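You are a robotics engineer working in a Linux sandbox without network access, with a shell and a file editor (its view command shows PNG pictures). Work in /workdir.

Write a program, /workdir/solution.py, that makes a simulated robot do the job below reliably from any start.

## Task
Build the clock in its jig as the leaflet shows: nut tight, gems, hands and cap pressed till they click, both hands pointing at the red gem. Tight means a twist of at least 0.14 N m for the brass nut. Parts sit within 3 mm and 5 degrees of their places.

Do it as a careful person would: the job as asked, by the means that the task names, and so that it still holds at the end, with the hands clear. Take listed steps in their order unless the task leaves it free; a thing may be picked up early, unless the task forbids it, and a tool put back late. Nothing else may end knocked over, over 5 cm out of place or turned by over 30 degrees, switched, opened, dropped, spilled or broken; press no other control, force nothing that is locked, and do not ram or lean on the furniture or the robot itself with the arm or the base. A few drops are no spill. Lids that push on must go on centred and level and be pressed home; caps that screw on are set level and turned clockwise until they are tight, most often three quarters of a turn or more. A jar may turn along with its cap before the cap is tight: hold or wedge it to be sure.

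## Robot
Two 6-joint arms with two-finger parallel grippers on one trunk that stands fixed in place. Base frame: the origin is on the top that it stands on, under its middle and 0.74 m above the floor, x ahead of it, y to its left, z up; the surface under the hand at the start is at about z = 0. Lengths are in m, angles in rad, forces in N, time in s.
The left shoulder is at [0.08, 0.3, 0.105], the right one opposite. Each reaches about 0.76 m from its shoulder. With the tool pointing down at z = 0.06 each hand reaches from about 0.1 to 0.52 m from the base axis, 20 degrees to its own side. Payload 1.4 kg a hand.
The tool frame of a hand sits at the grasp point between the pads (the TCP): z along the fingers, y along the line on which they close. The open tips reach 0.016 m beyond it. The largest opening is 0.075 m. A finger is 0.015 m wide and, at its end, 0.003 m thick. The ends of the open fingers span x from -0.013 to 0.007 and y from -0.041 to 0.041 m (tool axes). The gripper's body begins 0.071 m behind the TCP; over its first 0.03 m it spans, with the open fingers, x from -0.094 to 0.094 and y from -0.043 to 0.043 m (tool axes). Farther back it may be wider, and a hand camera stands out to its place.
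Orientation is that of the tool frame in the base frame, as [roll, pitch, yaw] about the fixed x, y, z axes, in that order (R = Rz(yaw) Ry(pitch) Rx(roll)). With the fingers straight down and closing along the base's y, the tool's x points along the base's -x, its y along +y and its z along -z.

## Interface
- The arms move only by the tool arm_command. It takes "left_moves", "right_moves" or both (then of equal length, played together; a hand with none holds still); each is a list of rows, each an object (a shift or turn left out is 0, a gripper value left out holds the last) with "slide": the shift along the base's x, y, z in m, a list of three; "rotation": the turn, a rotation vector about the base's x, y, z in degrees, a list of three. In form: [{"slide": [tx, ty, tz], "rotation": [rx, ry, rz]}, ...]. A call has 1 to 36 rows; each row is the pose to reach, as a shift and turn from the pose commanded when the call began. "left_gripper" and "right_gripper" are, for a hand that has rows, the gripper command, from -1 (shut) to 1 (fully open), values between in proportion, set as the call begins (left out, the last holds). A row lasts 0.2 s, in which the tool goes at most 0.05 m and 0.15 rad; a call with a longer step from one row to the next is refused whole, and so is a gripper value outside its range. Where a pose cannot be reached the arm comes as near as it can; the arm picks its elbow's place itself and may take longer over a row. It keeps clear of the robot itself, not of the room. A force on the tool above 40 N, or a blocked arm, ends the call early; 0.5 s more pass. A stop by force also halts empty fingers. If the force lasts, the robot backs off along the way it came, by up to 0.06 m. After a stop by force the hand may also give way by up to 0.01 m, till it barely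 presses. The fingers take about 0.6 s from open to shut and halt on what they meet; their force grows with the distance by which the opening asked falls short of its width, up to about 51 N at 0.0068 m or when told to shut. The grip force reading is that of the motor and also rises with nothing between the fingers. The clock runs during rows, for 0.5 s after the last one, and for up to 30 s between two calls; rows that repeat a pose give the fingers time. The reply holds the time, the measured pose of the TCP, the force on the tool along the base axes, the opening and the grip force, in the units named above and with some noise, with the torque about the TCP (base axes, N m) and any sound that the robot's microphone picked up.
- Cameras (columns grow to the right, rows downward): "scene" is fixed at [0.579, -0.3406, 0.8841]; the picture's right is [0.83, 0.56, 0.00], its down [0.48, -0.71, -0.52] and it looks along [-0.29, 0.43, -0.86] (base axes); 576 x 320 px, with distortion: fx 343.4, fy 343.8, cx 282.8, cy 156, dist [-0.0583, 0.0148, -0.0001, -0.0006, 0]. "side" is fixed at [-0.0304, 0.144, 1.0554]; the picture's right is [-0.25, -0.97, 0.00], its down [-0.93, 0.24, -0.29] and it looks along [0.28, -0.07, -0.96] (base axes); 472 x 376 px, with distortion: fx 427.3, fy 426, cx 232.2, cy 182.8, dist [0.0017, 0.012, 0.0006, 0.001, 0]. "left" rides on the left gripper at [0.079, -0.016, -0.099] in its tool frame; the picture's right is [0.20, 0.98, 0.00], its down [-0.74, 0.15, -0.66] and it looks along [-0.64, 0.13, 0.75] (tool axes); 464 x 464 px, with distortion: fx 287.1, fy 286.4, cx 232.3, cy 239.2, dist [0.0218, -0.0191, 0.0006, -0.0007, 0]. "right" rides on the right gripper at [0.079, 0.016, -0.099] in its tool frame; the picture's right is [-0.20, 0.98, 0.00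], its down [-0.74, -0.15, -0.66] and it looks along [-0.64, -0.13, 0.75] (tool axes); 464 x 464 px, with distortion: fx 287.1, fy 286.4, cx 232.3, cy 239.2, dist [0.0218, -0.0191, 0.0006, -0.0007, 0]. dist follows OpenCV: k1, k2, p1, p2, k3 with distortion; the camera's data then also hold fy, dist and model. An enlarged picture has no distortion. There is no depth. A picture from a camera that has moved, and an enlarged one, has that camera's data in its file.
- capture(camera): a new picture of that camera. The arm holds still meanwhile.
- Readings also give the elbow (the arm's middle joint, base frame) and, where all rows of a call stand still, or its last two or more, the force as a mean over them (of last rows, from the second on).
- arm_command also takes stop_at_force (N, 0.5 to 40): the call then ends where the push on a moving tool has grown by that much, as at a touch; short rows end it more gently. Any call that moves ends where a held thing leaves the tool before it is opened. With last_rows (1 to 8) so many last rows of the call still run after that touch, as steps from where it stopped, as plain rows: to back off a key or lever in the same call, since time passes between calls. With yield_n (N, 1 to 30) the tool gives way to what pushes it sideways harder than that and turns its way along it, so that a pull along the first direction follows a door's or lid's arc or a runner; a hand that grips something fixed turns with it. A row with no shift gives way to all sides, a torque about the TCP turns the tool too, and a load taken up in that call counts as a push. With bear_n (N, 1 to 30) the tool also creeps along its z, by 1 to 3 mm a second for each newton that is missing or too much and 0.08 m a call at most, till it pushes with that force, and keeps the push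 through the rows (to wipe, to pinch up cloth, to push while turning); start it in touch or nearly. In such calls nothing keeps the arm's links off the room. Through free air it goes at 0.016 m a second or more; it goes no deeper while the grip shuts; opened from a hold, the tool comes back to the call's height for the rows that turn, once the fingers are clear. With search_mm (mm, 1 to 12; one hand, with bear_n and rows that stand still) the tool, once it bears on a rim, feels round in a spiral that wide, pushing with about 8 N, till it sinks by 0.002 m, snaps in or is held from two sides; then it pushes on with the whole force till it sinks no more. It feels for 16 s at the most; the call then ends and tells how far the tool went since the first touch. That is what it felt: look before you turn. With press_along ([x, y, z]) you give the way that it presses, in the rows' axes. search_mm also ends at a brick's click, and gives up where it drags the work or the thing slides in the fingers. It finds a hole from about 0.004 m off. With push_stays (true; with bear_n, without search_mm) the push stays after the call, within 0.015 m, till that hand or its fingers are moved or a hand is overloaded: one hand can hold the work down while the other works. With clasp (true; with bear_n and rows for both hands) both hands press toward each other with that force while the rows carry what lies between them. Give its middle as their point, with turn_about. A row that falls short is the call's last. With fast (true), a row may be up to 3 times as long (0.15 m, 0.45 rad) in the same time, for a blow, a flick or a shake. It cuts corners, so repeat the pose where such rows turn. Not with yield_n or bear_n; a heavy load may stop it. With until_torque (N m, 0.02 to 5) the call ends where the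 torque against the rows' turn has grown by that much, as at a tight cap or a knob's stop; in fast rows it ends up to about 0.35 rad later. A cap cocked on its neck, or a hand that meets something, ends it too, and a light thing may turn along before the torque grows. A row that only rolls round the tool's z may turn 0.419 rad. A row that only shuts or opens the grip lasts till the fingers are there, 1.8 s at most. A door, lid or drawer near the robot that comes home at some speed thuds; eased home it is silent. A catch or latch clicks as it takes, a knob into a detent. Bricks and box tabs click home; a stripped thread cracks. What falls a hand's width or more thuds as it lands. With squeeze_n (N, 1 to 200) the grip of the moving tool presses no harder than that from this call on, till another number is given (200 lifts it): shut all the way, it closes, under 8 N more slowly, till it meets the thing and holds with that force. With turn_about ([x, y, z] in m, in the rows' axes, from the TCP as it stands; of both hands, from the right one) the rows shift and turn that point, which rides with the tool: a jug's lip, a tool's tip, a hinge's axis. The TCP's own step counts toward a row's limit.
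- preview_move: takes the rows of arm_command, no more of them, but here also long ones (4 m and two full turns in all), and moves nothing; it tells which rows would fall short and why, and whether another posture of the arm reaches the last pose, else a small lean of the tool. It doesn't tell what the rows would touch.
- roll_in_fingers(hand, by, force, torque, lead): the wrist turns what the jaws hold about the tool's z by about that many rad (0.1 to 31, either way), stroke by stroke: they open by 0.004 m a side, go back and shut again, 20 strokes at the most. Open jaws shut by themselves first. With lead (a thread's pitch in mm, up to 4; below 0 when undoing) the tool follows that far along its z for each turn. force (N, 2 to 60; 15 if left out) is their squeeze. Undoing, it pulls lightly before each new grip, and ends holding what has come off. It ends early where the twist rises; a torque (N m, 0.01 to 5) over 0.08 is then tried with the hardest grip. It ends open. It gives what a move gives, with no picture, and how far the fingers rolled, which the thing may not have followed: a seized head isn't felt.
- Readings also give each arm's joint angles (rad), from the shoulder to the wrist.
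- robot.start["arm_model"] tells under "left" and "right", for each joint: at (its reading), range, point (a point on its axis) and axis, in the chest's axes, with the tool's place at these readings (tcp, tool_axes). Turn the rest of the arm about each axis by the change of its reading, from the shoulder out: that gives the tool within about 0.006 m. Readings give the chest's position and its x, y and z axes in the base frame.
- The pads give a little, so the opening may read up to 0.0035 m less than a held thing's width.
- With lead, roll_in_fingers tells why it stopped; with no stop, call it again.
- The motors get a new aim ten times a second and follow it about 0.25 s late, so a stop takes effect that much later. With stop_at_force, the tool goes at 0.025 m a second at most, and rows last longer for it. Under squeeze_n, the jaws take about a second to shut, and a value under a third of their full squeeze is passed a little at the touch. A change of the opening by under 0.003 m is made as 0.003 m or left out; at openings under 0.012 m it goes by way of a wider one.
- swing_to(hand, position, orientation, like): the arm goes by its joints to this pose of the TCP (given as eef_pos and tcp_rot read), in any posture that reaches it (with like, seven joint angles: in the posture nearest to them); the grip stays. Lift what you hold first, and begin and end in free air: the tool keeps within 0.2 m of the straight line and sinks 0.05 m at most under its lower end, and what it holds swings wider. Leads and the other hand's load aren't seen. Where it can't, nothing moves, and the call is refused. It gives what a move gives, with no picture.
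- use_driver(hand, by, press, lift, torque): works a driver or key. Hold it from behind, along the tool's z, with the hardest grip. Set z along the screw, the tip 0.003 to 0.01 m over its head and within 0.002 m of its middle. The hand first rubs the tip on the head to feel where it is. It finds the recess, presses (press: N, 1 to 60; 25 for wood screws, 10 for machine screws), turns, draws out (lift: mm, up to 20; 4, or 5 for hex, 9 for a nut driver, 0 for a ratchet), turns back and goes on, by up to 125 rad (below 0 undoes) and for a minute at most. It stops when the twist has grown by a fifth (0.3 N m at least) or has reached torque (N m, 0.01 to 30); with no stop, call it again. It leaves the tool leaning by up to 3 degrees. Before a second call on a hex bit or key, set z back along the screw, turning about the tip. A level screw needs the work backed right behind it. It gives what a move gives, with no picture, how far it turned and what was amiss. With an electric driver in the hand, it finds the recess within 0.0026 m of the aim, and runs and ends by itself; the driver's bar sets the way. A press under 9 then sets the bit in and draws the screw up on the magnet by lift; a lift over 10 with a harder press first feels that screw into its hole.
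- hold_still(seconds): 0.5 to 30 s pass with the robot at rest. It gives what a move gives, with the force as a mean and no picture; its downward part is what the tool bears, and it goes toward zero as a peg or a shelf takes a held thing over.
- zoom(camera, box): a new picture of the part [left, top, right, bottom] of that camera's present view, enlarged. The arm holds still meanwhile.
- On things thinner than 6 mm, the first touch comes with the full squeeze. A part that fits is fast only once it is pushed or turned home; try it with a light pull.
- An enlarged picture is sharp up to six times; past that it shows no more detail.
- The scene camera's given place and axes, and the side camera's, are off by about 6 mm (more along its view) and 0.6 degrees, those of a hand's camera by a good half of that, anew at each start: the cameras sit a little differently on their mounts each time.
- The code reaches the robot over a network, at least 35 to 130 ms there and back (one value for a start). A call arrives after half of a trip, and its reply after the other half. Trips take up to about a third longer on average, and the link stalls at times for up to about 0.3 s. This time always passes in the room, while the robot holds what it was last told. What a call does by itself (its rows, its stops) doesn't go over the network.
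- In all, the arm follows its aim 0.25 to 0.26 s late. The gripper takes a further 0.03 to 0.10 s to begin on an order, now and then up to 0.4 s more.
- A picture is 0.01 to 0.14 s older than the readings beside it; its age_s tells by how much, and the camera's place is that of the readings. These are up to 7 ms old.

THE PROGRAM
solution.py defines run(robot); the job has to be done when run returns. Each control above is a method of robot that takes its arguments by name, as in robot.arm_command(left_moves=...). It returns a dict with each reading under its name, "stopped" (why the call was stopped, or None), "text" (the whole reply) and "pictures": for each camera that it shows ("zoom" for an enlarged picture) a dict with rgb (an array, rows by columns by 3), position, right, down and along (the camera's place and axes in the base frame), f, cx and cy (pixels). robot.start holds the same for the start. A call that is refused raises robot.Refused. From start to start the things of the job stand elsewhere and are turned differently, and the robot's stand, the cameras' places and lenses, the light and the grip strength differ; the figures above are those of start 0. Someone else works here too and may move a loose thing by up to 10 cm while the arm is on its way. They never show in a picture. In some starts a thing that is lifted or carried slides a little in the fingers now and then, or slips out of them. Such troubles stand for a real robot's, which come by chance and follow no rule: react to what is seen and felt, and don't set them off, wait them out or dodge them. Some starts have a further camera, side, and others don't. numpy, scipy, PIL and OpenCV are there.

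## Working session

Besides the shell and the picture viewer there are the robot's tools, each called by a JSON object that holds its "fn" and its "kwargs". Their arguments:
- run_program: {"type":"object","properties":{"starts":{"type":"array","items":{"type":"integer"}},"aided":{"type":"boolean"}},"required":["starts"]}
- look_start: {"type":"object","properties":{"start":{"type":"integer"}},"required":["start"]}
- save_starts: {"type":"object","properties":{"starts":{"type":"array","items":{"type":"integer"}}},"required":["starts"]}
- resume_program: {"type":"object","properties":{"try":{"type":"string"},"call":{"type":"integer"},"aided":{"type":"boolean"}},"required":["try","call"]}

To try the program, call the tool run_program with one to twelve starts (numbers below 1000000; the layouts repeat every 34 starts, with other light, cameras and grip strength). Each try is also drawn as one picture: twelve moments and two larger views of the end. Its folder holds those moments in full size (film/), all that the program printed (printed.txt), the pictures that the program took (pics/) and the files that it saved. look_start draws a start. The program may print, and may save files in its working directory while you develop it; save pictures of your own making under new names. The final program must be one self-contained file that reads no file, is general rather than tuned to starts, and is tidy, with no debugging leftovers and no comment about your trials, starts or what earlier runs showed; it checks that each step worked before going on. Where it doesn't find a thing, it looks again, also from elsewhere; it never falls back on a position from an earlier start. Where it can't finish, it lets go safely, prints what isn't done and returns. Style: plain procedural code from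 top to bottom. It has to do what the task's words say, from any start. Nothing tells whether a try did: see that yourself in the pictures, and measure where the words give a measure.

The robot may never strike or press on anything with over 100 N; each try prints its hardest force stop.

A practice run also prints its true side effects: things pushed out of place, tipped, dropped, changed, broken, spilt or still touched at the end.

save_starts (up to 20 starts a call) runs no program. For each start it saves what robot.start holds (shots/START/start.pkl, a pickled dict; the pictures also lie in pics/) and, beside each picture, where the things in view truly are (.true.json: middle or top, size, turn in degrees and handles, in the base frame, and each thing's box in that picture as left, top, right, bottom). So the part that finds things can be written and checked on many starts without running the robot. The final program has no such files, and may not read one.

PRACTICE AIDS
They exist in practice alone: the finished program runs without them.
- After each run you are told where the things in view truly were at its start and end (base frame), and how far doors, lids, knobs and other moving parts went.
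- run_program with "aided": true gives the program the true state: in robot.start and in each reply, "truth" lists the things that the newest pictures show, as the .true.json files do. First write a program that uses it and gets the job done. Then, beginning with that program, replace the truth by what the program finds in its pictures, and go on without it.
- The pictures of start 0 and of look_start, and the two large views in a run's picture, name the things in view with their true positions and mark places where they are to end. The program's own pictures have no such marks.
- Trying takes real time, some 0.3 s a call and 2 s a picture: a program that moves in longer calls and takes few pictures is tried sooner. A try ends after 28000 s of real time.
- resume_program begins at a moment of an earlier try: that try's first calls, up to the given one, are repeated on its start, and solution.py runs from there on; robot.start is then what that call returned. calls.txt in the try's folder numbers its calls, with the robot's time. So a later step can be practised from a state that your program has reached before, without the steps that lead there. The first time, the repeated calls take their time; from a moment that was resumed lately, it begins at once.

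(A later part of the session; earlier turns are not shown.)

{"fn": "run_program", "kwargs": {"starts": [136,137,138,139,140,141,143,144,146,147,148,149], "aided": true}}

```text
start 136: the program ran to its end; ended at 1746 s after 946 calls; force stops 0; side effects: none; picture: runs/045_start136/film.png
truly, at the start (base frame, m): clock movement middle [0.172, 0.071, 0.027], turned -88.0 degrees; rubber washer middle [0.422, -0.035, 0.02], turned -90.0 degrees; clock dial middle [0.325, 0.429, 0.032], turned -76.0 degrees; steel washer middle [0.422, -0.085, 0.019], turned -90.0 degrees; brass nut middle [0.422, -0.135, 0.022], turned -90.0 degrees; hour hand middle [0.482, -0.048, 0.022], turned 180.0 degrees; minute hand middle [0.482, -0.158, 0.022], turned -180.0 degrees; centre cap middle [0.407, -0.207, 0.014], turned -137.0 degrees; green gem middle [0.292, -0.085, 0.017], turned -90.0 degrees; pink gem middle [0.332, -0.125, 0.017], turned -90.0 degrees; blue gem middle [0.171, -0.041, 0.008], turned 39.0 degrees; green gem middle [0.365, -0.231, 0.008], turned 16.0 degrees; pink gem middle [0.319, -0.276, 0.008], turned -114.0 degrees; blue gem middle [0.332, -0.085, 0.017], turned -90.0 degrees; green gem middle [0.252, -0.125, 0.017], turned -90.0 degrees; pink gem middle [0.292, -0.045, 0.017], turned -90.0 degrees
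truly, at the end (base frame, m): clock movement middle [0.331, 0.131, 0.047], turned -91.0 degrees; rubber washer middle [0.337, 0.131, 0.038], turned -179.0 degrees; clock dial middle [0.337, 0.13, 0.042], turned -89.0 degrees; steel washer middle [0.337, 0.131, 0.045], turned -113.0 degrees; brass nut middle [0.337, 0.131, 0.05], turned -65.0 degrees; hour hand middle [0.354, 0.131, 0.058], turned -89.0 degrees; minute hand middle [0.364, 0.131, 0.066], turned -89.0 degrees; centre cap middle [0.337, 0.131, 0.076], turned -177.0 degrees; green gem middle [0.271, 0.167, 0.049], turned -154.0 degrees; pink gem middle [0.271, 0.091, 0.049], turned -74.0 degrees; blue gem middle [0.336, 0.206, 0.049], turned 10.0 degrees; green gem middle [0.403, 0.093, 0.049], turned 74.0 degrees; pink gem middle [0.375, 0.064, 0.049], turned 89.0 degrees; blue gem middle [0.337, 0.054, 0.049], turned -63.0 degrees; green gem middle [0.299, 0.064, 0.049], turned 174.0 degrees; pink gem middle [0.402, 0.169, 0.049], turned -94.0 degrees
The clock is built.

start 137: the program ran to its end; ended at 1630 s after 925 calls; force stops 0; side effects: none; picture: runs/045_start137/film.png
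truly, at the start (base frame, m): clock movement middle [0.167, 0.146, 0.027], turned -105.0 degrees; rubber washer middle [0.424, -0.021, 0.02], turned -88.0 degrees; clock dial middle [0.296, 0.395, 0.032], turned -88.0 degrees; steel washer middle [0.426, -0.071, 0.019], turned -88.0 degrees; brass nut middle [0.428, -0.121, 0.022], turned -88.0 degrees; hour hand middle [0.485, -0.031, 0.022], turned -178.0 degrees; minute hand middle [0.488, -0.141, 0.022], turned -178.0 degrees; centre cap middle [0.381, -0.209, 0.006], turned -121.0 degrees; green gem middle [0.292, -0.085, 0.017], turned -90.0 degrees; pink gem middle [0.292, -0.165, 0.017], turned -40.0 degrees; blue gem middle [0.107, -0.036, 0.008], turned -141.0 degrees; green gem middle [0.105, -0.135, 0.008], turned 110.0 degrees; pink gem middle [0.201, -0.2, 0.008], turned -142.0 degrees; blue gem middle [0.332, -0.085, 0.017], turned -90.0 degrees; green gem middle [0.069, -0.082, 0.009], turned -137.0 degrees; pink gem middle [0.25, 0.004, 0.009], turned 159.0 degrees
truly, at the end (base frame, m): clock movement middle [0.331, 0.131, 0.047], turned -90.0 degrees; rubber washer middle [0.337, 0.131, 0.038], turned -89.0 degrees; clock dial middle [0.337, 0.13, 0.042], turned -89.0 degrees; steel washer middle [0.337, 0.131, 0.045], turned -117.0 degrees; brass nut middle [0.337, 0.131, 0.05], turned -76.0 degrees; hour hand middle [0.354, 0.131, 0.058], turned -89.0 degrees; minute hand middle [0.364, 0.131, 0.066], turned -89.0 degrees; centre cap middle [0.337, 0.131, 0.076], turned -52.0 degrees; green gem middle [0.374, 0.197, 0.049], turned -48.0 degrees; pink gem middle [0.376, 0.065, 0.049], turned -25.0 degrees; blue gem middle [0.261, 0.13, 0.049], turned -173.0 degrees; green gem middle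 [0.3, 0.064, 0.049], turned 71.0 degrees; pink gem middle [0.402, 0.169, 0.049], turned -52.0 degrees; blue gem middle [0.336, 0.206, 0.049], turned -53.0 degrees; green gem middle [0.271, 0.168, 0.049], turned -64.0 degrees; pink gem middle [0.272, 0.092, 0.049], turned 169.0 degrees
The clock is built.

start 138: the program ran to its end; ended at 1973 s after 1084 calls; force stops 0; side effects: none; picture: runs/045_start138/film.png
truly, at the start (base frame, m): clock movement middle [0.193, 0.373, 0.027], turned 105.0 degrees; rubber washer middle [0.422, 0.065, 0.02], turned -90.0 degrees; clock dial middle [0.37, 0.524, 0.032], turned -97.0 degrees; steel washer middle [0.422, 0.015, 0.019], turned -90.0 degrees; brass nut middle [0.422, -0.035, 0.022], turned -90.0 degrees; hour hand middle [0.482, 0.052, 0.022], turned 180.0 degrees; minute hand middle [0.482, -0.058, 0.022], turned -180.0 degrees; centre cap middle [0.463, -0.159, 0.006], turned 12.0 degrees; green gem middle [0.292, 0.015, 0.017], turned -90.0 degrees; pink gem middle [0.375, -0.012, 0.008], turned 10.0 degrees; blue gem middle [0.035, 0.125, 0.008], turned 145.0 degrees; green gem middle [0.393, -0.185, 0.008], turned 167.0 degrees; pink gem middle [0.108, -0.022, 0.009], turned 142.0 degrees; blue gem middle [0.446, 0.126, 0.009], turned 24.0 degrees; green gem middle [0.165, 0.034, 0.009], turned -16.0 degrees; pink gem middle [0.292, 0.055, 0.017], turned -90.0 degrees
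truly, at the end (base frame, m): clock movement middle [0.331, 0.23, 0.047], turned -90.0 degrees; rubber washer middle [0.338, 0.23, 0.038], turned -176.0 degrees; clock dial middle [0.337, 0.23, 0.042], turned -90.0 degrees; steel washer middle [0.337, 0.229, 0.045], turned -90.0 degrees; brass nut middle [0.337, 0.23, 0.05], turned -58.0 degrees; hour hand middle [0.355, 0.23, 0.058], turned -89.0 degrees; minute hand middle [0.365, 0.23, 0.066], turned -90.0 degrees; centre cap middle [0.337, 0.23, 0.076], turned 178.0 degrees; green gem middle [0.375, 0.296, 0.049], turned -30.0 degrees; pink gem middle [0.403, 0.268, 0.049], turned 37.0 degrees; blue gem middle [0.338, 0.154, 0.049], turned -82.0 degrees; green gem middle [0.404, 0.192, 0.049], turned 168.0 degrees; pink gem middle [0.299, 0.295, 0.049], turned -131.0 degrees; blue gem middle [0.261, 0.229, 0.049], turned 17.0 degrees; green gem middle [0.271, 0.267, 0.049], turned 44.0 degrees; pink gem middle [0.376, 0.164, 0.049], turned -73.0 degrees
blue gem: the left hand does not get to its aim
blue gem: the blue gem does not find its way in
green gem: the green gem does not find its way in
green gem: the green gem does not find its way in
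cap: the cap does not find its way in
The clock is built.

start 139: the program ran to its end; ended at 1880 s after 1011 calls; force stops 0; side effects: none; picture: runs/045_start139/film.png
truly, at the start (base frame, m): clock movement middle [0.485, 0.277, 0.027], turned 20.0 degrees; rubber washer middle [0.429, 0.036, 0.02], turned -92.0 degrees; clock dial middle [0.383, 0.532, 0.032], turned -97.0 degrees; steel washer middle [0.427, -0.014, 0.019], turned -92.0 degrees; brass nut middle [0.425, -0.064, 0.022], turned -92.0 degrees; hour hand middle [0.489, 0.021, 0.022], turned 178.0 degrees; minute hand middle [0.484, -0.089, 0.022], turned 178.0 degrees; centre cap middle [0.404, -0.176, 0.006], turned -19.0 degrees; green gem middle [0.292, 0.015, 0.017], turned -90.0 degrees; pink gem middle [0.365, -0.06, 0.008], turned -90.0 degrees; blue gem middle [0.137, 0.131, 0.008], turned -143.0 degrees; green gem middle [0.272, -0.152, 0.009], turned 118.0 degrees; pink gem middle [0.12, -0.01, 0.009], turned 163.0 degrees; blue gem middle [0.469, 0.099, 0.009], turned 16.0 degrees; green gem middle [0.24, -0.094, 0.009], turned 36.0 degrees; pink gem middle [0.204, 0.203, 0.009], turned -54.0 degrees
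truly, at the end (base frame, m): clock movement middle [0.332, 0.229, 0.047], turned -90.0 degrees; rubber washer middle [0.339, 0.229, 0.038], turned -63.0 degrees; clock dial middle [0.338, 0.229, 0.042], turned -90.0 degrees; steel washer middle [0.338, 0.23, 0.045], turned 46.0 degrees; brass nut middle [0.338, 0.229, 0.05], turned -54.0 degrees; hour hand middle [0.356, 0.229, 0.058], turned -90.0 degrees; minute hand middle [0.366, 0.229, 0.066], turned -90.0 degrees; centre cap middle [0.338, 0.229, 0.076], turned 33.0 degrees; green gem middle [0.3, 0.163, 0.049], turned -51.0 degrees; pink gem middle [0.376, 0.163, 0.049], turned -147.0 degrees; blue gem middle [0.262, 0.229, 0.049], turned 17.0 degrees; green gem middle [0.404, 0.191, 0.049], turned 107.0 degrees; pink gem middle [0.3, 0.295, 0.049], turned -127.0 degrees; blue gem middle [0.338, 0.305, 0.049], turned -59.0 degrees; green gem middle [0.376, 0.295, 0.049], turned 147.0 degrees; pink gem middle [0.404, 0.267, 0.049], turned -45.0 degrees
movement: the movement does not go down to its seat
pink gem: something is in the way of the left hand
pink gem: the pink gem does not find its way in
The clock is built.

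start 140: the program ran to its end; ended at 1935 s after 1022 calls; force stops 0; side effects: none; picture: runs/045_start140/film.png
truly, at the start (base frame, m): clock movement middle [0.233, 0.482, 0.027], turned -136.0 degrees; rubber washer middle [0.422, 0.065, 0.02], turned -90.0 degrees; clock dial middle [0.422, 0.475, 0.032], turned -90.0 degrees; steel washer middle [0.422, 0.015, 0.019], turned -90.0 degrees; brass nut middle [0.422, -0.035, 0.022], turned -90.0 degrees; hour hand middle [0.482, 0.052, 0.022], turned 180.0 degrees; minute hand middle [0.482, -0.058, 0.022], turned -180.0 degrees; centre cap middle [0.409, -0.172, 0.006], turned 13.0 degrees; green gem middle [0.292, 0.015, 0.017], turned -90.0 degrees; pink gem middle [0.332, -0.025, 0.017], turned -90.0 degrees; blue gem middle [0.211, 0.143, 0.008], turned 106.0 degrees; green gem middle [0.14, 0.006, 0.008], turned 132.0 degrees; pink gem middle [0.116, -0.1, 0.008], turned 98.0 degrees; blue gem middle [0.469, 0.165, 0.009], turned 163.0 degrees; green gem middle [0.252, -0.025, 0.017], turned -90.0 degrees; pink gem middle [0.292, 0.055, 0.017], turned -90.0 degrees
truly, at the end (base frame, m): clock movement middle [0.331, 0.23, 0.047], turned -91.0 degrees; rubber washer middle [0.338, 0.23, 0.038], turned -86.0 degrees; clock dial middle [0.337, 0.23, 0.042], turned -90.0 degrees; steel washer middle [0.337, 0.23, 0.045], turned 44.0 degrees; brass nut middle [0.337, 0.23, 0.05], turned -82.0 degrees; hour hand middle [0.355, 0.231, 0.058], turned -89.0 degrees; minute hand middle [0.365, 0.23, 0.066], turned -90.0 degrees; centre cap middle [0.337, 0.23, 0.076], turned 82.0 degrees; green gem middle [0.404, 0.192, 0.049], turned 31.0 degrees; pink gem middle [0.403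, 0.268, 0.049], turned -54.0 degrees; blue gem middle [0.261, 0.229, 0.049], turned 148.0 degrees; green gem middle [0.375, 0.296, 0.049], turned -109.0 degrees; pink gem middle [0.376, 0.164, 0.049], turned 153.0 degrees; blue gem middle [0.338, 0.154, 0.049], turned 11.0 degrees; green gem middle [0.3, 0.164, 0.049], turned -103.0 degrees; pink gem middle [0.272, 0.191, 0.049], turned -75.0 degrees
movement: stopped in row 10 (left hand): the held thing left the tool; the commanded pose is now the measured one
red gem: the red gem does not find its way in
red gem: the red gem cannot reach its seat as it is held
pink gem: stopped in row 9 (left hand): the held thing left the tool; the commanded pose is now the measured one
The clock is built.

start 141: the program ran to its end; ended at 1616 s after 950 calls; force stops 0; side effects: none; picture: runs/045_start141/film.png
truly, at the start (base frame, m): clock movement middle [0.182, 0.458, 0.027], turned -144.0 degrees; rubber washer middle [0.424, 0.148, 0.02], turned -89.0 degrees; clock dial middle [0.42, 0.546, 0.032], turned -88.0 degrees; steel washer middle [0.425, 0.098, 0.019], turned -89.0 degrees; brass nut middle [0.426, 0.048, 0.022], turned -89.0 degrees; hour hand middle [0.484, 0.137, 0.022], turned -179.0 degrees; minute hand middle [0.487, 0.027, 0.022], turned -179.0 degrees; centre cap middle [0.462, -0.06, 0.006], turned 35.0 degrees; green gem middle [0.292, 0.115, 0.017], turned -90.0 degrees; pink gem middle [0.275, -0.032, 0.008], turned 160.0 degrees; blue gem middle [0.252, 0.155, 0.017], turned -90.0 degrees; green gem middle [0.332, -0.01, 0.008], turned -120.0 degrees; pink gem middle [0.199, 0.067, 0.008], turned 25.0 degrees; blue gem middle [0.373, 0.19, 0.009], turned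 20.0 degrees; green gem middle [0.081, 0.102, 0.009], turned -138.0 degrees; pink gem middle [0.223, 0.235, 0.009], turned 169.0 degrees
truly, at the end (base frame, m): clock movement middle [0.331, 0.33, 0.047], turned -91.0 degrees; rubber washer middle [0.338, 0.33, 0.038], turned -68.0 degrees; clock dial middle [0.338, 0.33, 0.042], turned -91.0 degrees; steel washer middle [0.337, 0.33, 0.045], turned -162.0 degrees; brass nut middle [0.337, 0.33, 0.05], turned -151.0 degrees; hour hand middle [0.355, 0.329, 0.058], turned -91.0 degrees; minute hand middle [0.365, 0.329, 0.066], turned -91.0 degrees; centre cap middle [0.337, 0.33, 0.076], turned 121.0 degrees; green gem middle [0.273, 0.369, 0.049], turned -36.0 degrees; pink gem middle [0.301, 0.397, 0.049], turned -124.0 degrees; blue gem middle [0.339, 0.406, 0.049], turned -30.0 degrees; green gem middle [0.299, 0.265, 0.049], turned 6.0 degrees; pink gem middle [0.375, 0.264, 0.049], turned -9.0 degrees; blue gem middle [0.262, 0.331, 0.049], turned 50.0 degrees; green gem middle [0.403, 0.291, 0.049], turned -64.0 degrees; pink gem middle [0.404, 0.367, 0.049], turned 174.0 degrees
green gem: the green gem does not find its way in
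green gem: the green gem has skidded off its seat
pink gem: the pink gem does not find its way in
minute hand: the minute hand does not find its way in
The clock is built.

start 143: the program ran to its end; ended at 1880 s after 1068 calls; force stops 4, the hardest at 48 N; side effects: none; picture: runs/045_start143/film.png
truly, at the start (base frame, m): clock movement middle [0.173, 0.398, 0.027], turned -7.0 degrees; rubber washer middle [0.422, 0.065, 0.02], turned -90.0 degrees; clock dial middle [0.383, 0.499, 0.032], turned -72.0 degrees; steel washer middle [0.422, 0.015, 0.019], turned -90.0 degrees; brass nut middle [0.422, -0.035, 0.022], turned -90.0 degrees; hour hand middle [0.482, 0.052, 0.022], turned 180.0 degrees; minute hand middle [0.482, -0.058, 0.022], turned -180.0 degrees; centre cap middle [0.427, -0.158, 0.006], turned 104.0 degrees; green gem middle [0.292, 0.015, 0.017], turned -90.0 degrees; pink gem middle [0.332, -0.025, 0.017], turned -90.0 degrees; blue gem middle [0.061, 0.102, 0.008], turned 131.0 degrees; green gem middle [0.17, -0.109, 0.008], turned -82.0 degrees; pink gem middle [0.239, -0.132, 0.008], turned -134.0 degrees; blue gem middle [0.332, 0.015, 0.017], turned -90.0 degrees; green gem middle [0.252, -0.025, 0.017], turned -90.0 degrees; pink gem middle [0.292, 0.055, 0.017], turned -90.0 degrees
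truly, at the end (base frame, m): clock movement middle [0.331, 0.23, 0.047], turned -90.0 degrees; rubber washer middle [0.337, 0.23, 0.038], turned -10.0 degrees; clock dial middle [0.337, 0.231, 0.042], turned -90.0 degrees; steel washer middle [0.337, 0.231, 0.045], turned -135.0 degrees; brass nut middle [0.337, 0.23, 0.05], turned -54.0 degrees; hour hand middle [0.355, 0.231, 0.058], turned -89.0 degrees; minute hand middle [0.365, 0.231, 0.066], turned -90.0 degrees; centre cap middle [0.337, 0.23, 0.076], turned -154.0 degrees; green gem middle [0.375, 0.297, 0.049], turned -38.0 degrees; pink gem middle [0.403, 0.269, 0.049], turned 4.0 degrees; blue gem middle [0.261, 0.23, 0.049], turned 111.0 degrees; green gem middle [0.3, 0.165, 0.049], turned -30.0 degrees; pink gem middle [0.299, 0.296, 0.049], turned -8.0 degrees; blue gem middle [0.337, 0.307, 0.049], turned -43.0 degrees; green gem middle [0.271, 0.268, 0.049], turned -24.0 degrees; pink gem middle [0.272, 0.192, 0.049], turned -81.0 degrees
pink gem: stopped in row 8 (left hand): the held thing left the tool; the commanded pose is now the measured one
pink gem: the pink gem does not find its way in
The clock is built.

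start 144: the program ran to its end; ended at 1663 s after 951 calls; force stops 0; side effects: none; picture: runs/045_start144/film.png
truly, at the start (base frame, m): clock movement middle [0.16, 0.477, 0.027], turned -88.0 degrees; rubber washer middle [0.406, 0.171, 0.02], turned -94.0 degrees; clock dial middle [0.422, 0.575, 0.032], turned -90.0 degrees; steel washer middle [0.402, 0.121, 0.019], turned -94.0 degrees; brass nut middle [0.398, 0.071, 0.022], turned -94.0 degrees; hour hand middle [0.465, 0.154, 0.022], turned 176.0 degrees; minute hand middle [0.456, 0.044, 0.022], turned 176.0 degrees; green gem middle [0.179, 0.137, 0.008], turned -25.0 degrees; pink gem middle [0.332, 0.075, 0.017], turned -90.0 degrees; blue gem middle [0.158, 0.223, 0.008], turned -83.0 degrees; green gem middle [0.114, 0.088, 0.008], turned 16.0 degrees; pink gem middle [0.252, 0.035, 0.017], turned -90.0 degrees; blue gem middle [0.332, 0.115, 0.017], turned -90.0 degrees; green gem middle [0.199, -0.004, 0.009], turned 82.0 degrees; pink gem middle [0.197, 0.291, 0.009], turned 104.0 degrees; blue gem middle [0.197, 0.06, 0.009], turned 87.0 degrees
truly, at the end (base frame, m): clock movement middle [0.33, 0.331, 0.047], turned -90.0 degrees; rubber washer middle [0.336, 0.331, 0.038], turned -71.0 degrees; clock dial middle [0.336, 0.331, 0.042], turned -91.0 degrees; steel washer middle [0.336, 0.331, 0.045], turned -62.0 degrees; brass nut middle [0.336, 0.331, 0.05], turned -119.0 degrees; hour hand middle [0.354, 0.331, 0.058], turned -90.0 degrees; minute hand middle [0.364, 0.33, 0.066], turned -91.0 degrees; centre cap middle [0.336, 0.331, 0.076], turned 71.0 degrees; green gem middle [0.402, 0.293, 0.049], turned 29.0 degrees; pink gem middle [0.373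, 0.265, 0.049], turned -55.0 degrees; blue gem middle [0.337, 0.407, 0.049], turned 10.0 degrees; green gem middle [0.375, 0.397, 0.049], turned 41.0 degrees; pink gem middle [0.27, 0.294, 0.049], turned -48.0 degrees; blue gem middle [0.335, 0.255, 0.049], turned -72.0 degrees; green gem middle [0.297, 0.266, 0.049], turned 144.0 degrees; pink gem middle [0.299, 0.398, 0.049], turned 85.0 degrees
movement: the movement has slid down in the fingers
blue gem: the blue gem does not find its way in
blue gem: the blue gem cannot reach its seat as it is held
green gem: stopped in row 4 (left hand): the held thing left the tool; the commanded pose is now the measured one
minute hand: the blade of the minute hand does not show between the fingers
The clock is built.

start 146: the program ran to its end; ended at 1545 s after 808 calls; force stops 0; side effects: none; picture: runs/045_start146/film.png
truly, at the start (base frame, m): clock movement middle [0.166, 0.488, 0.027], turned 120.0 degrees; rubber washer middle [0.422, 0.165, 0.02], turned -90.0 degrees; clock dial middle [0.387, 0.599, 0.032], turned -101.0 degrees; steel washer middle [0.422, 0.115, 0.019], turned -90.0 degrees; brass nut middle [0.422, 0.065, 0.022], turned -90.0 degrees; hour hand middle [0.482, 0.152, 0.022], turned 180.0 degrees; minute hand middle [0.482, 0.042, 0.022], turned -180.0 degrees; centre cap middle [0.438, -0.054, 0.006], turned 88.0 degrees; green gem middle [0.204, 0.158, 0.008], turned -155.0 degrees; pink gem middle [0.372, 0.087, 0.008], turned -35.0 degrees; blue gem middle [0.252, 0.155, 0.017], turned -90.0 degrees; green gem middle [0.367, -0.018, 0.008], turned 81.0 degrees; pink gem middle [0.206, -0.002, 0.009], turned 62.0 degrees; blue gem middle [0.332, 0.115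, 0.017], turned -90.0 degrees; green gem middle [0.096, 0.04, 0.009], turned 59.0 degrees; pink gem middle [0.189, 0.298, 0.009], turned 90.0 degrees
truly, at the end (base frame, m): clock movement middle [0.331, 0.33, 0.047], turned -91.0 degrees; rubber washer middle [0.338, 0.33, 0.038], turned -50.0 degrees; clock dial middle [0.338, 0.33, 0.042], turned -91.0 degrees; steel washer middle [0.338, 0.33, 0.045], turned -162.0 degrees; brass nut middle [0.337, 0.33, 0.05], turned -99.0 degrees; hour hand middle [0.355, 0.33, 0.058], turned -90.0 degrees; minute hand middle [0.365, 0.33, 0.066], turned -90.0 degrees; centre cap middle [0.337, 0.33, 0.076], turned 102.0 degrees; green gem middle [0.403, 0.291, 0.049], turned 107.0 degrees; pink gem middle [0.375, 0.263, 0.049], turned 7.0 degrees; blue gem middle [0.262, 0.33, 0.049], turned -49.0 degrees; green gem middle [0.376, 0.395, 0.049], turned -106.0 degrees; pink gem middle [0.271, 0.292, 0.049], turned 118.0 degrees; blue gem middle [0.337, 0.254, 0.049], turned -71.0 degrees; green gem middle [0.299, 0.264, 0.049], turned 134.0 degrees; pink gem middle [0.404, 0.367, 0.049], turned -35.0 degrees
The clock is built.

start 147: the program ran to its end; ended at 1850 s after 965 calls; force stops 0; side effects: none; picture: runs/045_start147/film.png
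truly, at the start (base frame, m): clock movement middle [0.48, 0.16, 0.027], turned 157.0 degrees; rubber washer middle [0.422, -0.035, 0.02], turned -90.0 degrees; clock dial middle [0.38, 0.414, 0.032], turned -68.0 degrees; steel washer middle [0.422, -0.085, 0.019], turned -90.0 degrees; brass nut middle [0.422, -0.135, 0.022], turned -90.0 degrees; hour hand middle [0.482, -0.048, 0.022], turned 180.0 degrees; minute hand middle [0.482, -0.158, 0.022], turned -180.0 degrees; centre cap middle [0.385, -0.194, 0.006], turned 95.0 degrees; green gem middle [0.298, -0.086, 0.017], turned -87.0 degrees; pink gem middle [0.34, -0.124, 0.017], turned -87.0 degrees; blue gem middle [0.185, 0.165, 0.008], turned -47.0 degrees; green gem middle [0.302, -0.165, 0.017], turned -87.0 degrees; pink gem middle [0.262, -0.167, 0.017], turned -87.0 degrees; blue gem middle [0.338, -0.084, 0.017], turned -87.0 degrees; green gem middle [0.159, -0.103, 0.008], turned 174.0 degrees; pink gem middle [0.131, -0.052, 0.008], turned 95.0 degrees
truly, at the end (base frame, m): clock movement middle [0.332, 0.13, 0.047], turned -90.0 degrees; clock dial middle [0.338, 0.131, 0.042], turned -90.0 degrees; steel washer middle [0.337, 0.131, 0.045], turned -79.0 degrees; brass nut middle [0.338, 0.13, 0.05], turned -37.0 degrees; hour hand middle [0.355, 0.13, 0.058], turned -90.0 degrees; minute hand middle [0.365, 0.13, 0.066], turned -90.0 degrees; centre cap middle [0.338, 0.13, 0.076], turned 149.0 degrees; green gem middle [0.376, 0.196, 0.049], turned -40.0 degrees; pink gem middle [0.404, 0.168, 0.049], turned -53.0 degrees; blue gem middle [0.338, 0.207, 0.049], turned 17.0 degrees; green gem middle [0.299, 0.065, 0.049], turned -57.0 degrees; pink gem middle [0.375, 0.065, 0.049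], turned -81.0 degrees; blue gem middle [0.262, 0.131, 0.049], turned -67.0 degrees; green gem middle [0.272, 0.169, 0.049], turned -121.0 degrees; pink gem middle [0.272, 0.093, 0.049], turned 130.0 degrees; blue gem middle [0.337, 0.055, 0.049], turned -72.0 degrees
green gem: the green gem does not find its way in
green gem: the green gem has skidded off its seat
The clock is built.

start 148: the program ran to its end; ended at 1784 s after 935 calls; force stops 0; side effects: none; picture: runs/045_start148/film.png
truly, at the start (base frame, m): clock movement middle [0.128, 0.066, 0.027], turned 148.0 degrees; rubber washer middle [0.424, -0.036, 0.02], turned -89.0 degrees; clock dial middle [0.402, 0.365, 0.032], turned -108.0 degrees; steel washer middle [0.424, -0.086, 0.019], turned -89.0 degrees; brass nut middle [0.425, -0.136, 0.022], turned -89.0 degrees; hour hand middle [0.484, -0.047, 0.022], turned -179.0 degrees; minute hand middle [0.485, -0.157, 0.022], turned -179.0 degrees; centre cap middle [0.457, -0.197, 0.014], turned -23.0 degrees; green gem middle [0.292, -0.085, 0.017], turned -90.0 degrees; pink gem middle [0.371, 0.004, 0.008], turned 63.0 degrees; blue gem middle [0.199, 0.029, 0.008], turned -143.0 degrees; green gem middle [0.123, -0.14, 0.008], turned 180.0 degrees; pink gem middle [0.341, -0.262, 0.009], turned 71.0 degrees; blue gem middle [0.332, -0.085, 0.017], turned -90.0 degrees; green gem middle [0.252, -0.125, 0.017], turned -90.0 degrees; pink gem middle [0.301, 0.001, 0.009], turned 100.0 degrees
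truly, at the end (base frame, m): clock movement middle [0.33, 0.13, 0.047], turned -90.0 degrees; rubber washer middle [0.337, 0.13, 0.038], turned -92.0 degrees; clock dial middle [0.336, 0.13, 0.042], turned -89.0 degrees; steel washer middle [0.336, 0.13, 0.045], turned 96.0 degrees; brass nut middle [0.336, 0.13, 0.05], turned -93.0 degrees; hour hand middle [0.354, 0.13, 0.058], turned -89.0 degrees; minute hand middle [0.364, 0.13, 0.066], turned -89.0 degrees; centre cap middle [0.336, 0.13, 0.076], turned 171.0 degrees; green gem middle [0.374, 0.196, 0.049], turned 50.0 degrees; pink gem middle [0.375, 0.064, 0.049], turned 95.0 degrees; blue gem middle [0.337, 0.054, 0.049], turned -41.0 degrees; green gem middle [0.403, 0.092, 0.049], turned -31.0 degrees; pink gem middle [0.271, 0.091, 0.049], turned 127.0 degrees; blue gem middle [0.336, 0.206, 0.049], turned 52.0 degrees; green gem middle [0.299, 0.063, 0.049], turned -4.0 degrees; pink gem middle [0.298, 0.195, 0.049], turned 124.0 degrees
The clock is built.

start 149: the program ran to its end; ended at 1808 s after 1010 calls; force stops 0; side effects: none; picture: runs/045_start149/film.png
truly, at the start (base frame, m): clock movement middle [0.129, 0.157, 0.027], turned 42.0 degrees; rubber washer middle [0.422, -0.035, 0.02], turned -90.0 degrees; clock dial middle [0.407, 0.36, 0.032], turned -83.0 degrees; steel washer middle [0.422, -0.085, 0.019], turned -90.0 degrees; brass nut middle [0.422, -0.135, 0.022], turned -90.0 degrees; hour hand middle [0.482, -0.048, 0.022], turned 180.0 degrees; minute hand middle [0.482, -0.158, 0.022], turned -180.0 degrees; centre cap middle [0.385, -0.203, 0.006], turned -34.0 degrees; green gem middle [0.208, 0.057, 0.008], turned -96.0 degrees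; pink gem middle [0.332, -0.125, 0.017], turned -90.0 degrees; blue gem middle [0.107, 0.052, 0.008], turned 131.0 degrees; green gem middle [0.092, -0.032, 0.008], turned 22.0 degrees; pink gem middle [0.176, -0.132, 0.009], turned 154.0 degrees; blue gem middle [0.332, -0.085, 0.017], turned -90.0 degrees; green gem middle [0.252, -0.125, 0.017], turned -90.0 degrees; pink gem middle [0.167, 0.024, 0.009], turned 157.0 degrees
truly, at the end (base frame, m): clock movement middle [0.331, 0.131, 0.047], turned -91.0 degrees; rubber washer middle [0.338, 0.131, 0.038], turned -76.0 degrees; clock dial middle [0.337, 0.131, 0.042], turned -90.0 degrees; steel washer middle [0.337, 0.131, 0.045], turned 77.0 degrees; brass nut middle [0.337, 0.131, 0.05], turned -54.0 degrees; hour hand middle [0.355, 0.131, 0.058], turned -90.0 degrees; minute hand middle [0.365, 0.131, 0.066], turned -90.0 degrees; centre cap middle [0.337, 0.131, 0.076], turned 26.0 degrees; green gem middle [0.376, 0.196, 0.049], turned 8.0 degrees; pink gem middle [0.375, 0.065, 0.049], turned -84.0 degrees; blue gem middle [0.338, 0.207, 0.049], turned 173.0 degrees; green gem middle [0.272, 0.169, 0.049], turned -3.0 degrees; pink gem middle [0.403, 0.168, 0.049], turned -155.0 degrees; blue gem middle [0.336, 0.055, 0.049], turned -168.0 degrees; green gem middle [0.299, 0.065, 0.049], turned -175.0 degrees; pink gem middle [0.271, 0.093, 0.049], turned -170.0 degrees
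green gem: the green gem is not home
The clock is built.
```

```bash
cd /workdir; grep -h -i "force" runs/045_start143/log.txt | grep -v "stops so far': '[^{]*N'}$" | cut -c1-260 | head; for d in runs/045_*; do echo $d $(grep -h "nut turned" $d/log.txt | tail -1 | cut -c1-200) pops $(grep -c "'pop'" $d/log.txt) snaps $(grep -c "'snap'" $d/log.txt) board $(grep -c BOARD $d/log.txt); done
```

```text
[883 2345s]   > arm_command {'bear_n': 28, 'press_along': [0, 0, -1]} {'stopped': 'stopped in row 4 (left hand): the force on the tool passed its limit at 43 N (the readings are from after the stop); the commanded pose is now the measured one', 'stopped in row
[886 2370s]   > arm_command {'bear_n': 28, 'press_along': [0, 0, -1]} {'stopped': 'stopped in row 4 (left hand): the force on the tool passed its limit at 48 N (the readings are from after the stop); the commanded pose is now the measured one', 'stopped in row
[889 2407s]   > arm_command {'bear_n': 28, 'press_along': [0, 0, -1]} {'stopped': 'stopped in row 4 (left hand): the force on the tool passed its limit at 47 N (the readings are from after the stop); the commanded pose is now the measured one', 'stopped in row
[901 2423s]   > arm_command {'bear_n': 28, 'press_along': [0, 0, -1]} {'stopped': 'stopped in row 5 (left hand): the force on the tool passed its limit at 44 N (the readings are from after the stop); the commanded pose is now the measured one', 'heard': 'snap'
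runs/045_start136 [290 1109s] nut turned 5.23 stopped in row 4 (left hand): the torque grew by the amount asked; the commanded pose is now the measured one [2.8, -0.5, 0.2] [-0.05, -0.01, 0.03] pops 0 snaps 15 board 0
runs/045_start137 [261 1005s] nut turned 14.52 stopped in row 4 (left hand): the torque grew by the amount asked; the commanded pose is now the measured one [1.2, -0.2, 0.2] [0.03, -0.05, -0.04] pops 2 snaps 17 board 0
runs/045_start138 [260 1021s] nut turned 14.29 stopped in row 4 (left hand): the torque grew by the amount asked; the commanded pose is now the measured one [-0.3, -0.5, 0.8] [-0.03, -0.02, -0.01] pops 2 snaps 17 board 0
runs/045_start139 [294 1114s] nut turned 24.18 stopped in row 6 (left hand): the torque grew by the amount asked; the commanded pose is now the measured one [1.9, 0.7, 0.0] [-0.04, -0.02, -0.06] pops 0 snaps 15 board 0
runs/045_start140 [293 1121s] nut turned 37.55 stopped in row 9 (left hand): the torque grew by the amount asked; the commanded pose is now the measured one [1.3, -0.5, 0.2] [0.09, 0.03, -0.12] pops 0 snaps 15 board 0
runs/045_start141 [279 956s] nut turned 13.14 stopped in row 4 (left hand): the torque grew by the amount asked; the commanded pose is now the measured one [1.5, 1.1, 2.7] [-0.01, -0.18, -0.15] pops 0 snaps 15 board 0
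runs/045_start143 [290 1104s] nut turned 6.91 stopped in row 4 (left hand): the torque grew by the amount asked; the commanded pose is now the measured one [3.0, 0.0, 0.1] [0.05, 0.16, -0.03] pops 0 snaps 15 board 0
runs/045_start144 [291 967s] nut turned 14.14 stopped in row 4 (left hand): the torque grew by the amount asked; the commanded pose is now the measured one [1.7, -0.1, 0.9] [-0.01, -0.01, -0.05] pops 0 snaps 15 board 0
runs/045_start146 [264 989s] nut turned 28.96 stopped in row 7 (left hand): the torque grew by the amount asked; the commanded pose is now the measured one [2.0, 1.5, 2.2] [-0.13, -0.16, -0.08] pops 0 snaps 15 board 0
runs/045_start147 [288 1034s] nut turned 36.97 stopped in row 9 (left hand): the torque grew by the amount asked; the commanded pose is now the measured one [1.3, 0.0, 0.5] [-0.01, 0.0, -0.05] pops 0 snaps 15 board 0
runs/045_start148 [265 1062s] nut turned 31.59 stopped in row 8 (left hand): the torque grew by the amount asked; the commanded pose is now the measured one [1.5, -1.6, -2.0] [-0.02, 0.01, -0.04] pops 0 snaps 15 board 0
runs/045_start149 [270 1027s] nut turned 7.54 stopped in row 4 (left hand): the torque grew by the amount asked; the commanded pose is now the measured one [2.8, -0.2, 0.0] [0.03, 0.03, -0.14] pops 0 snaps 15 board 0
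```

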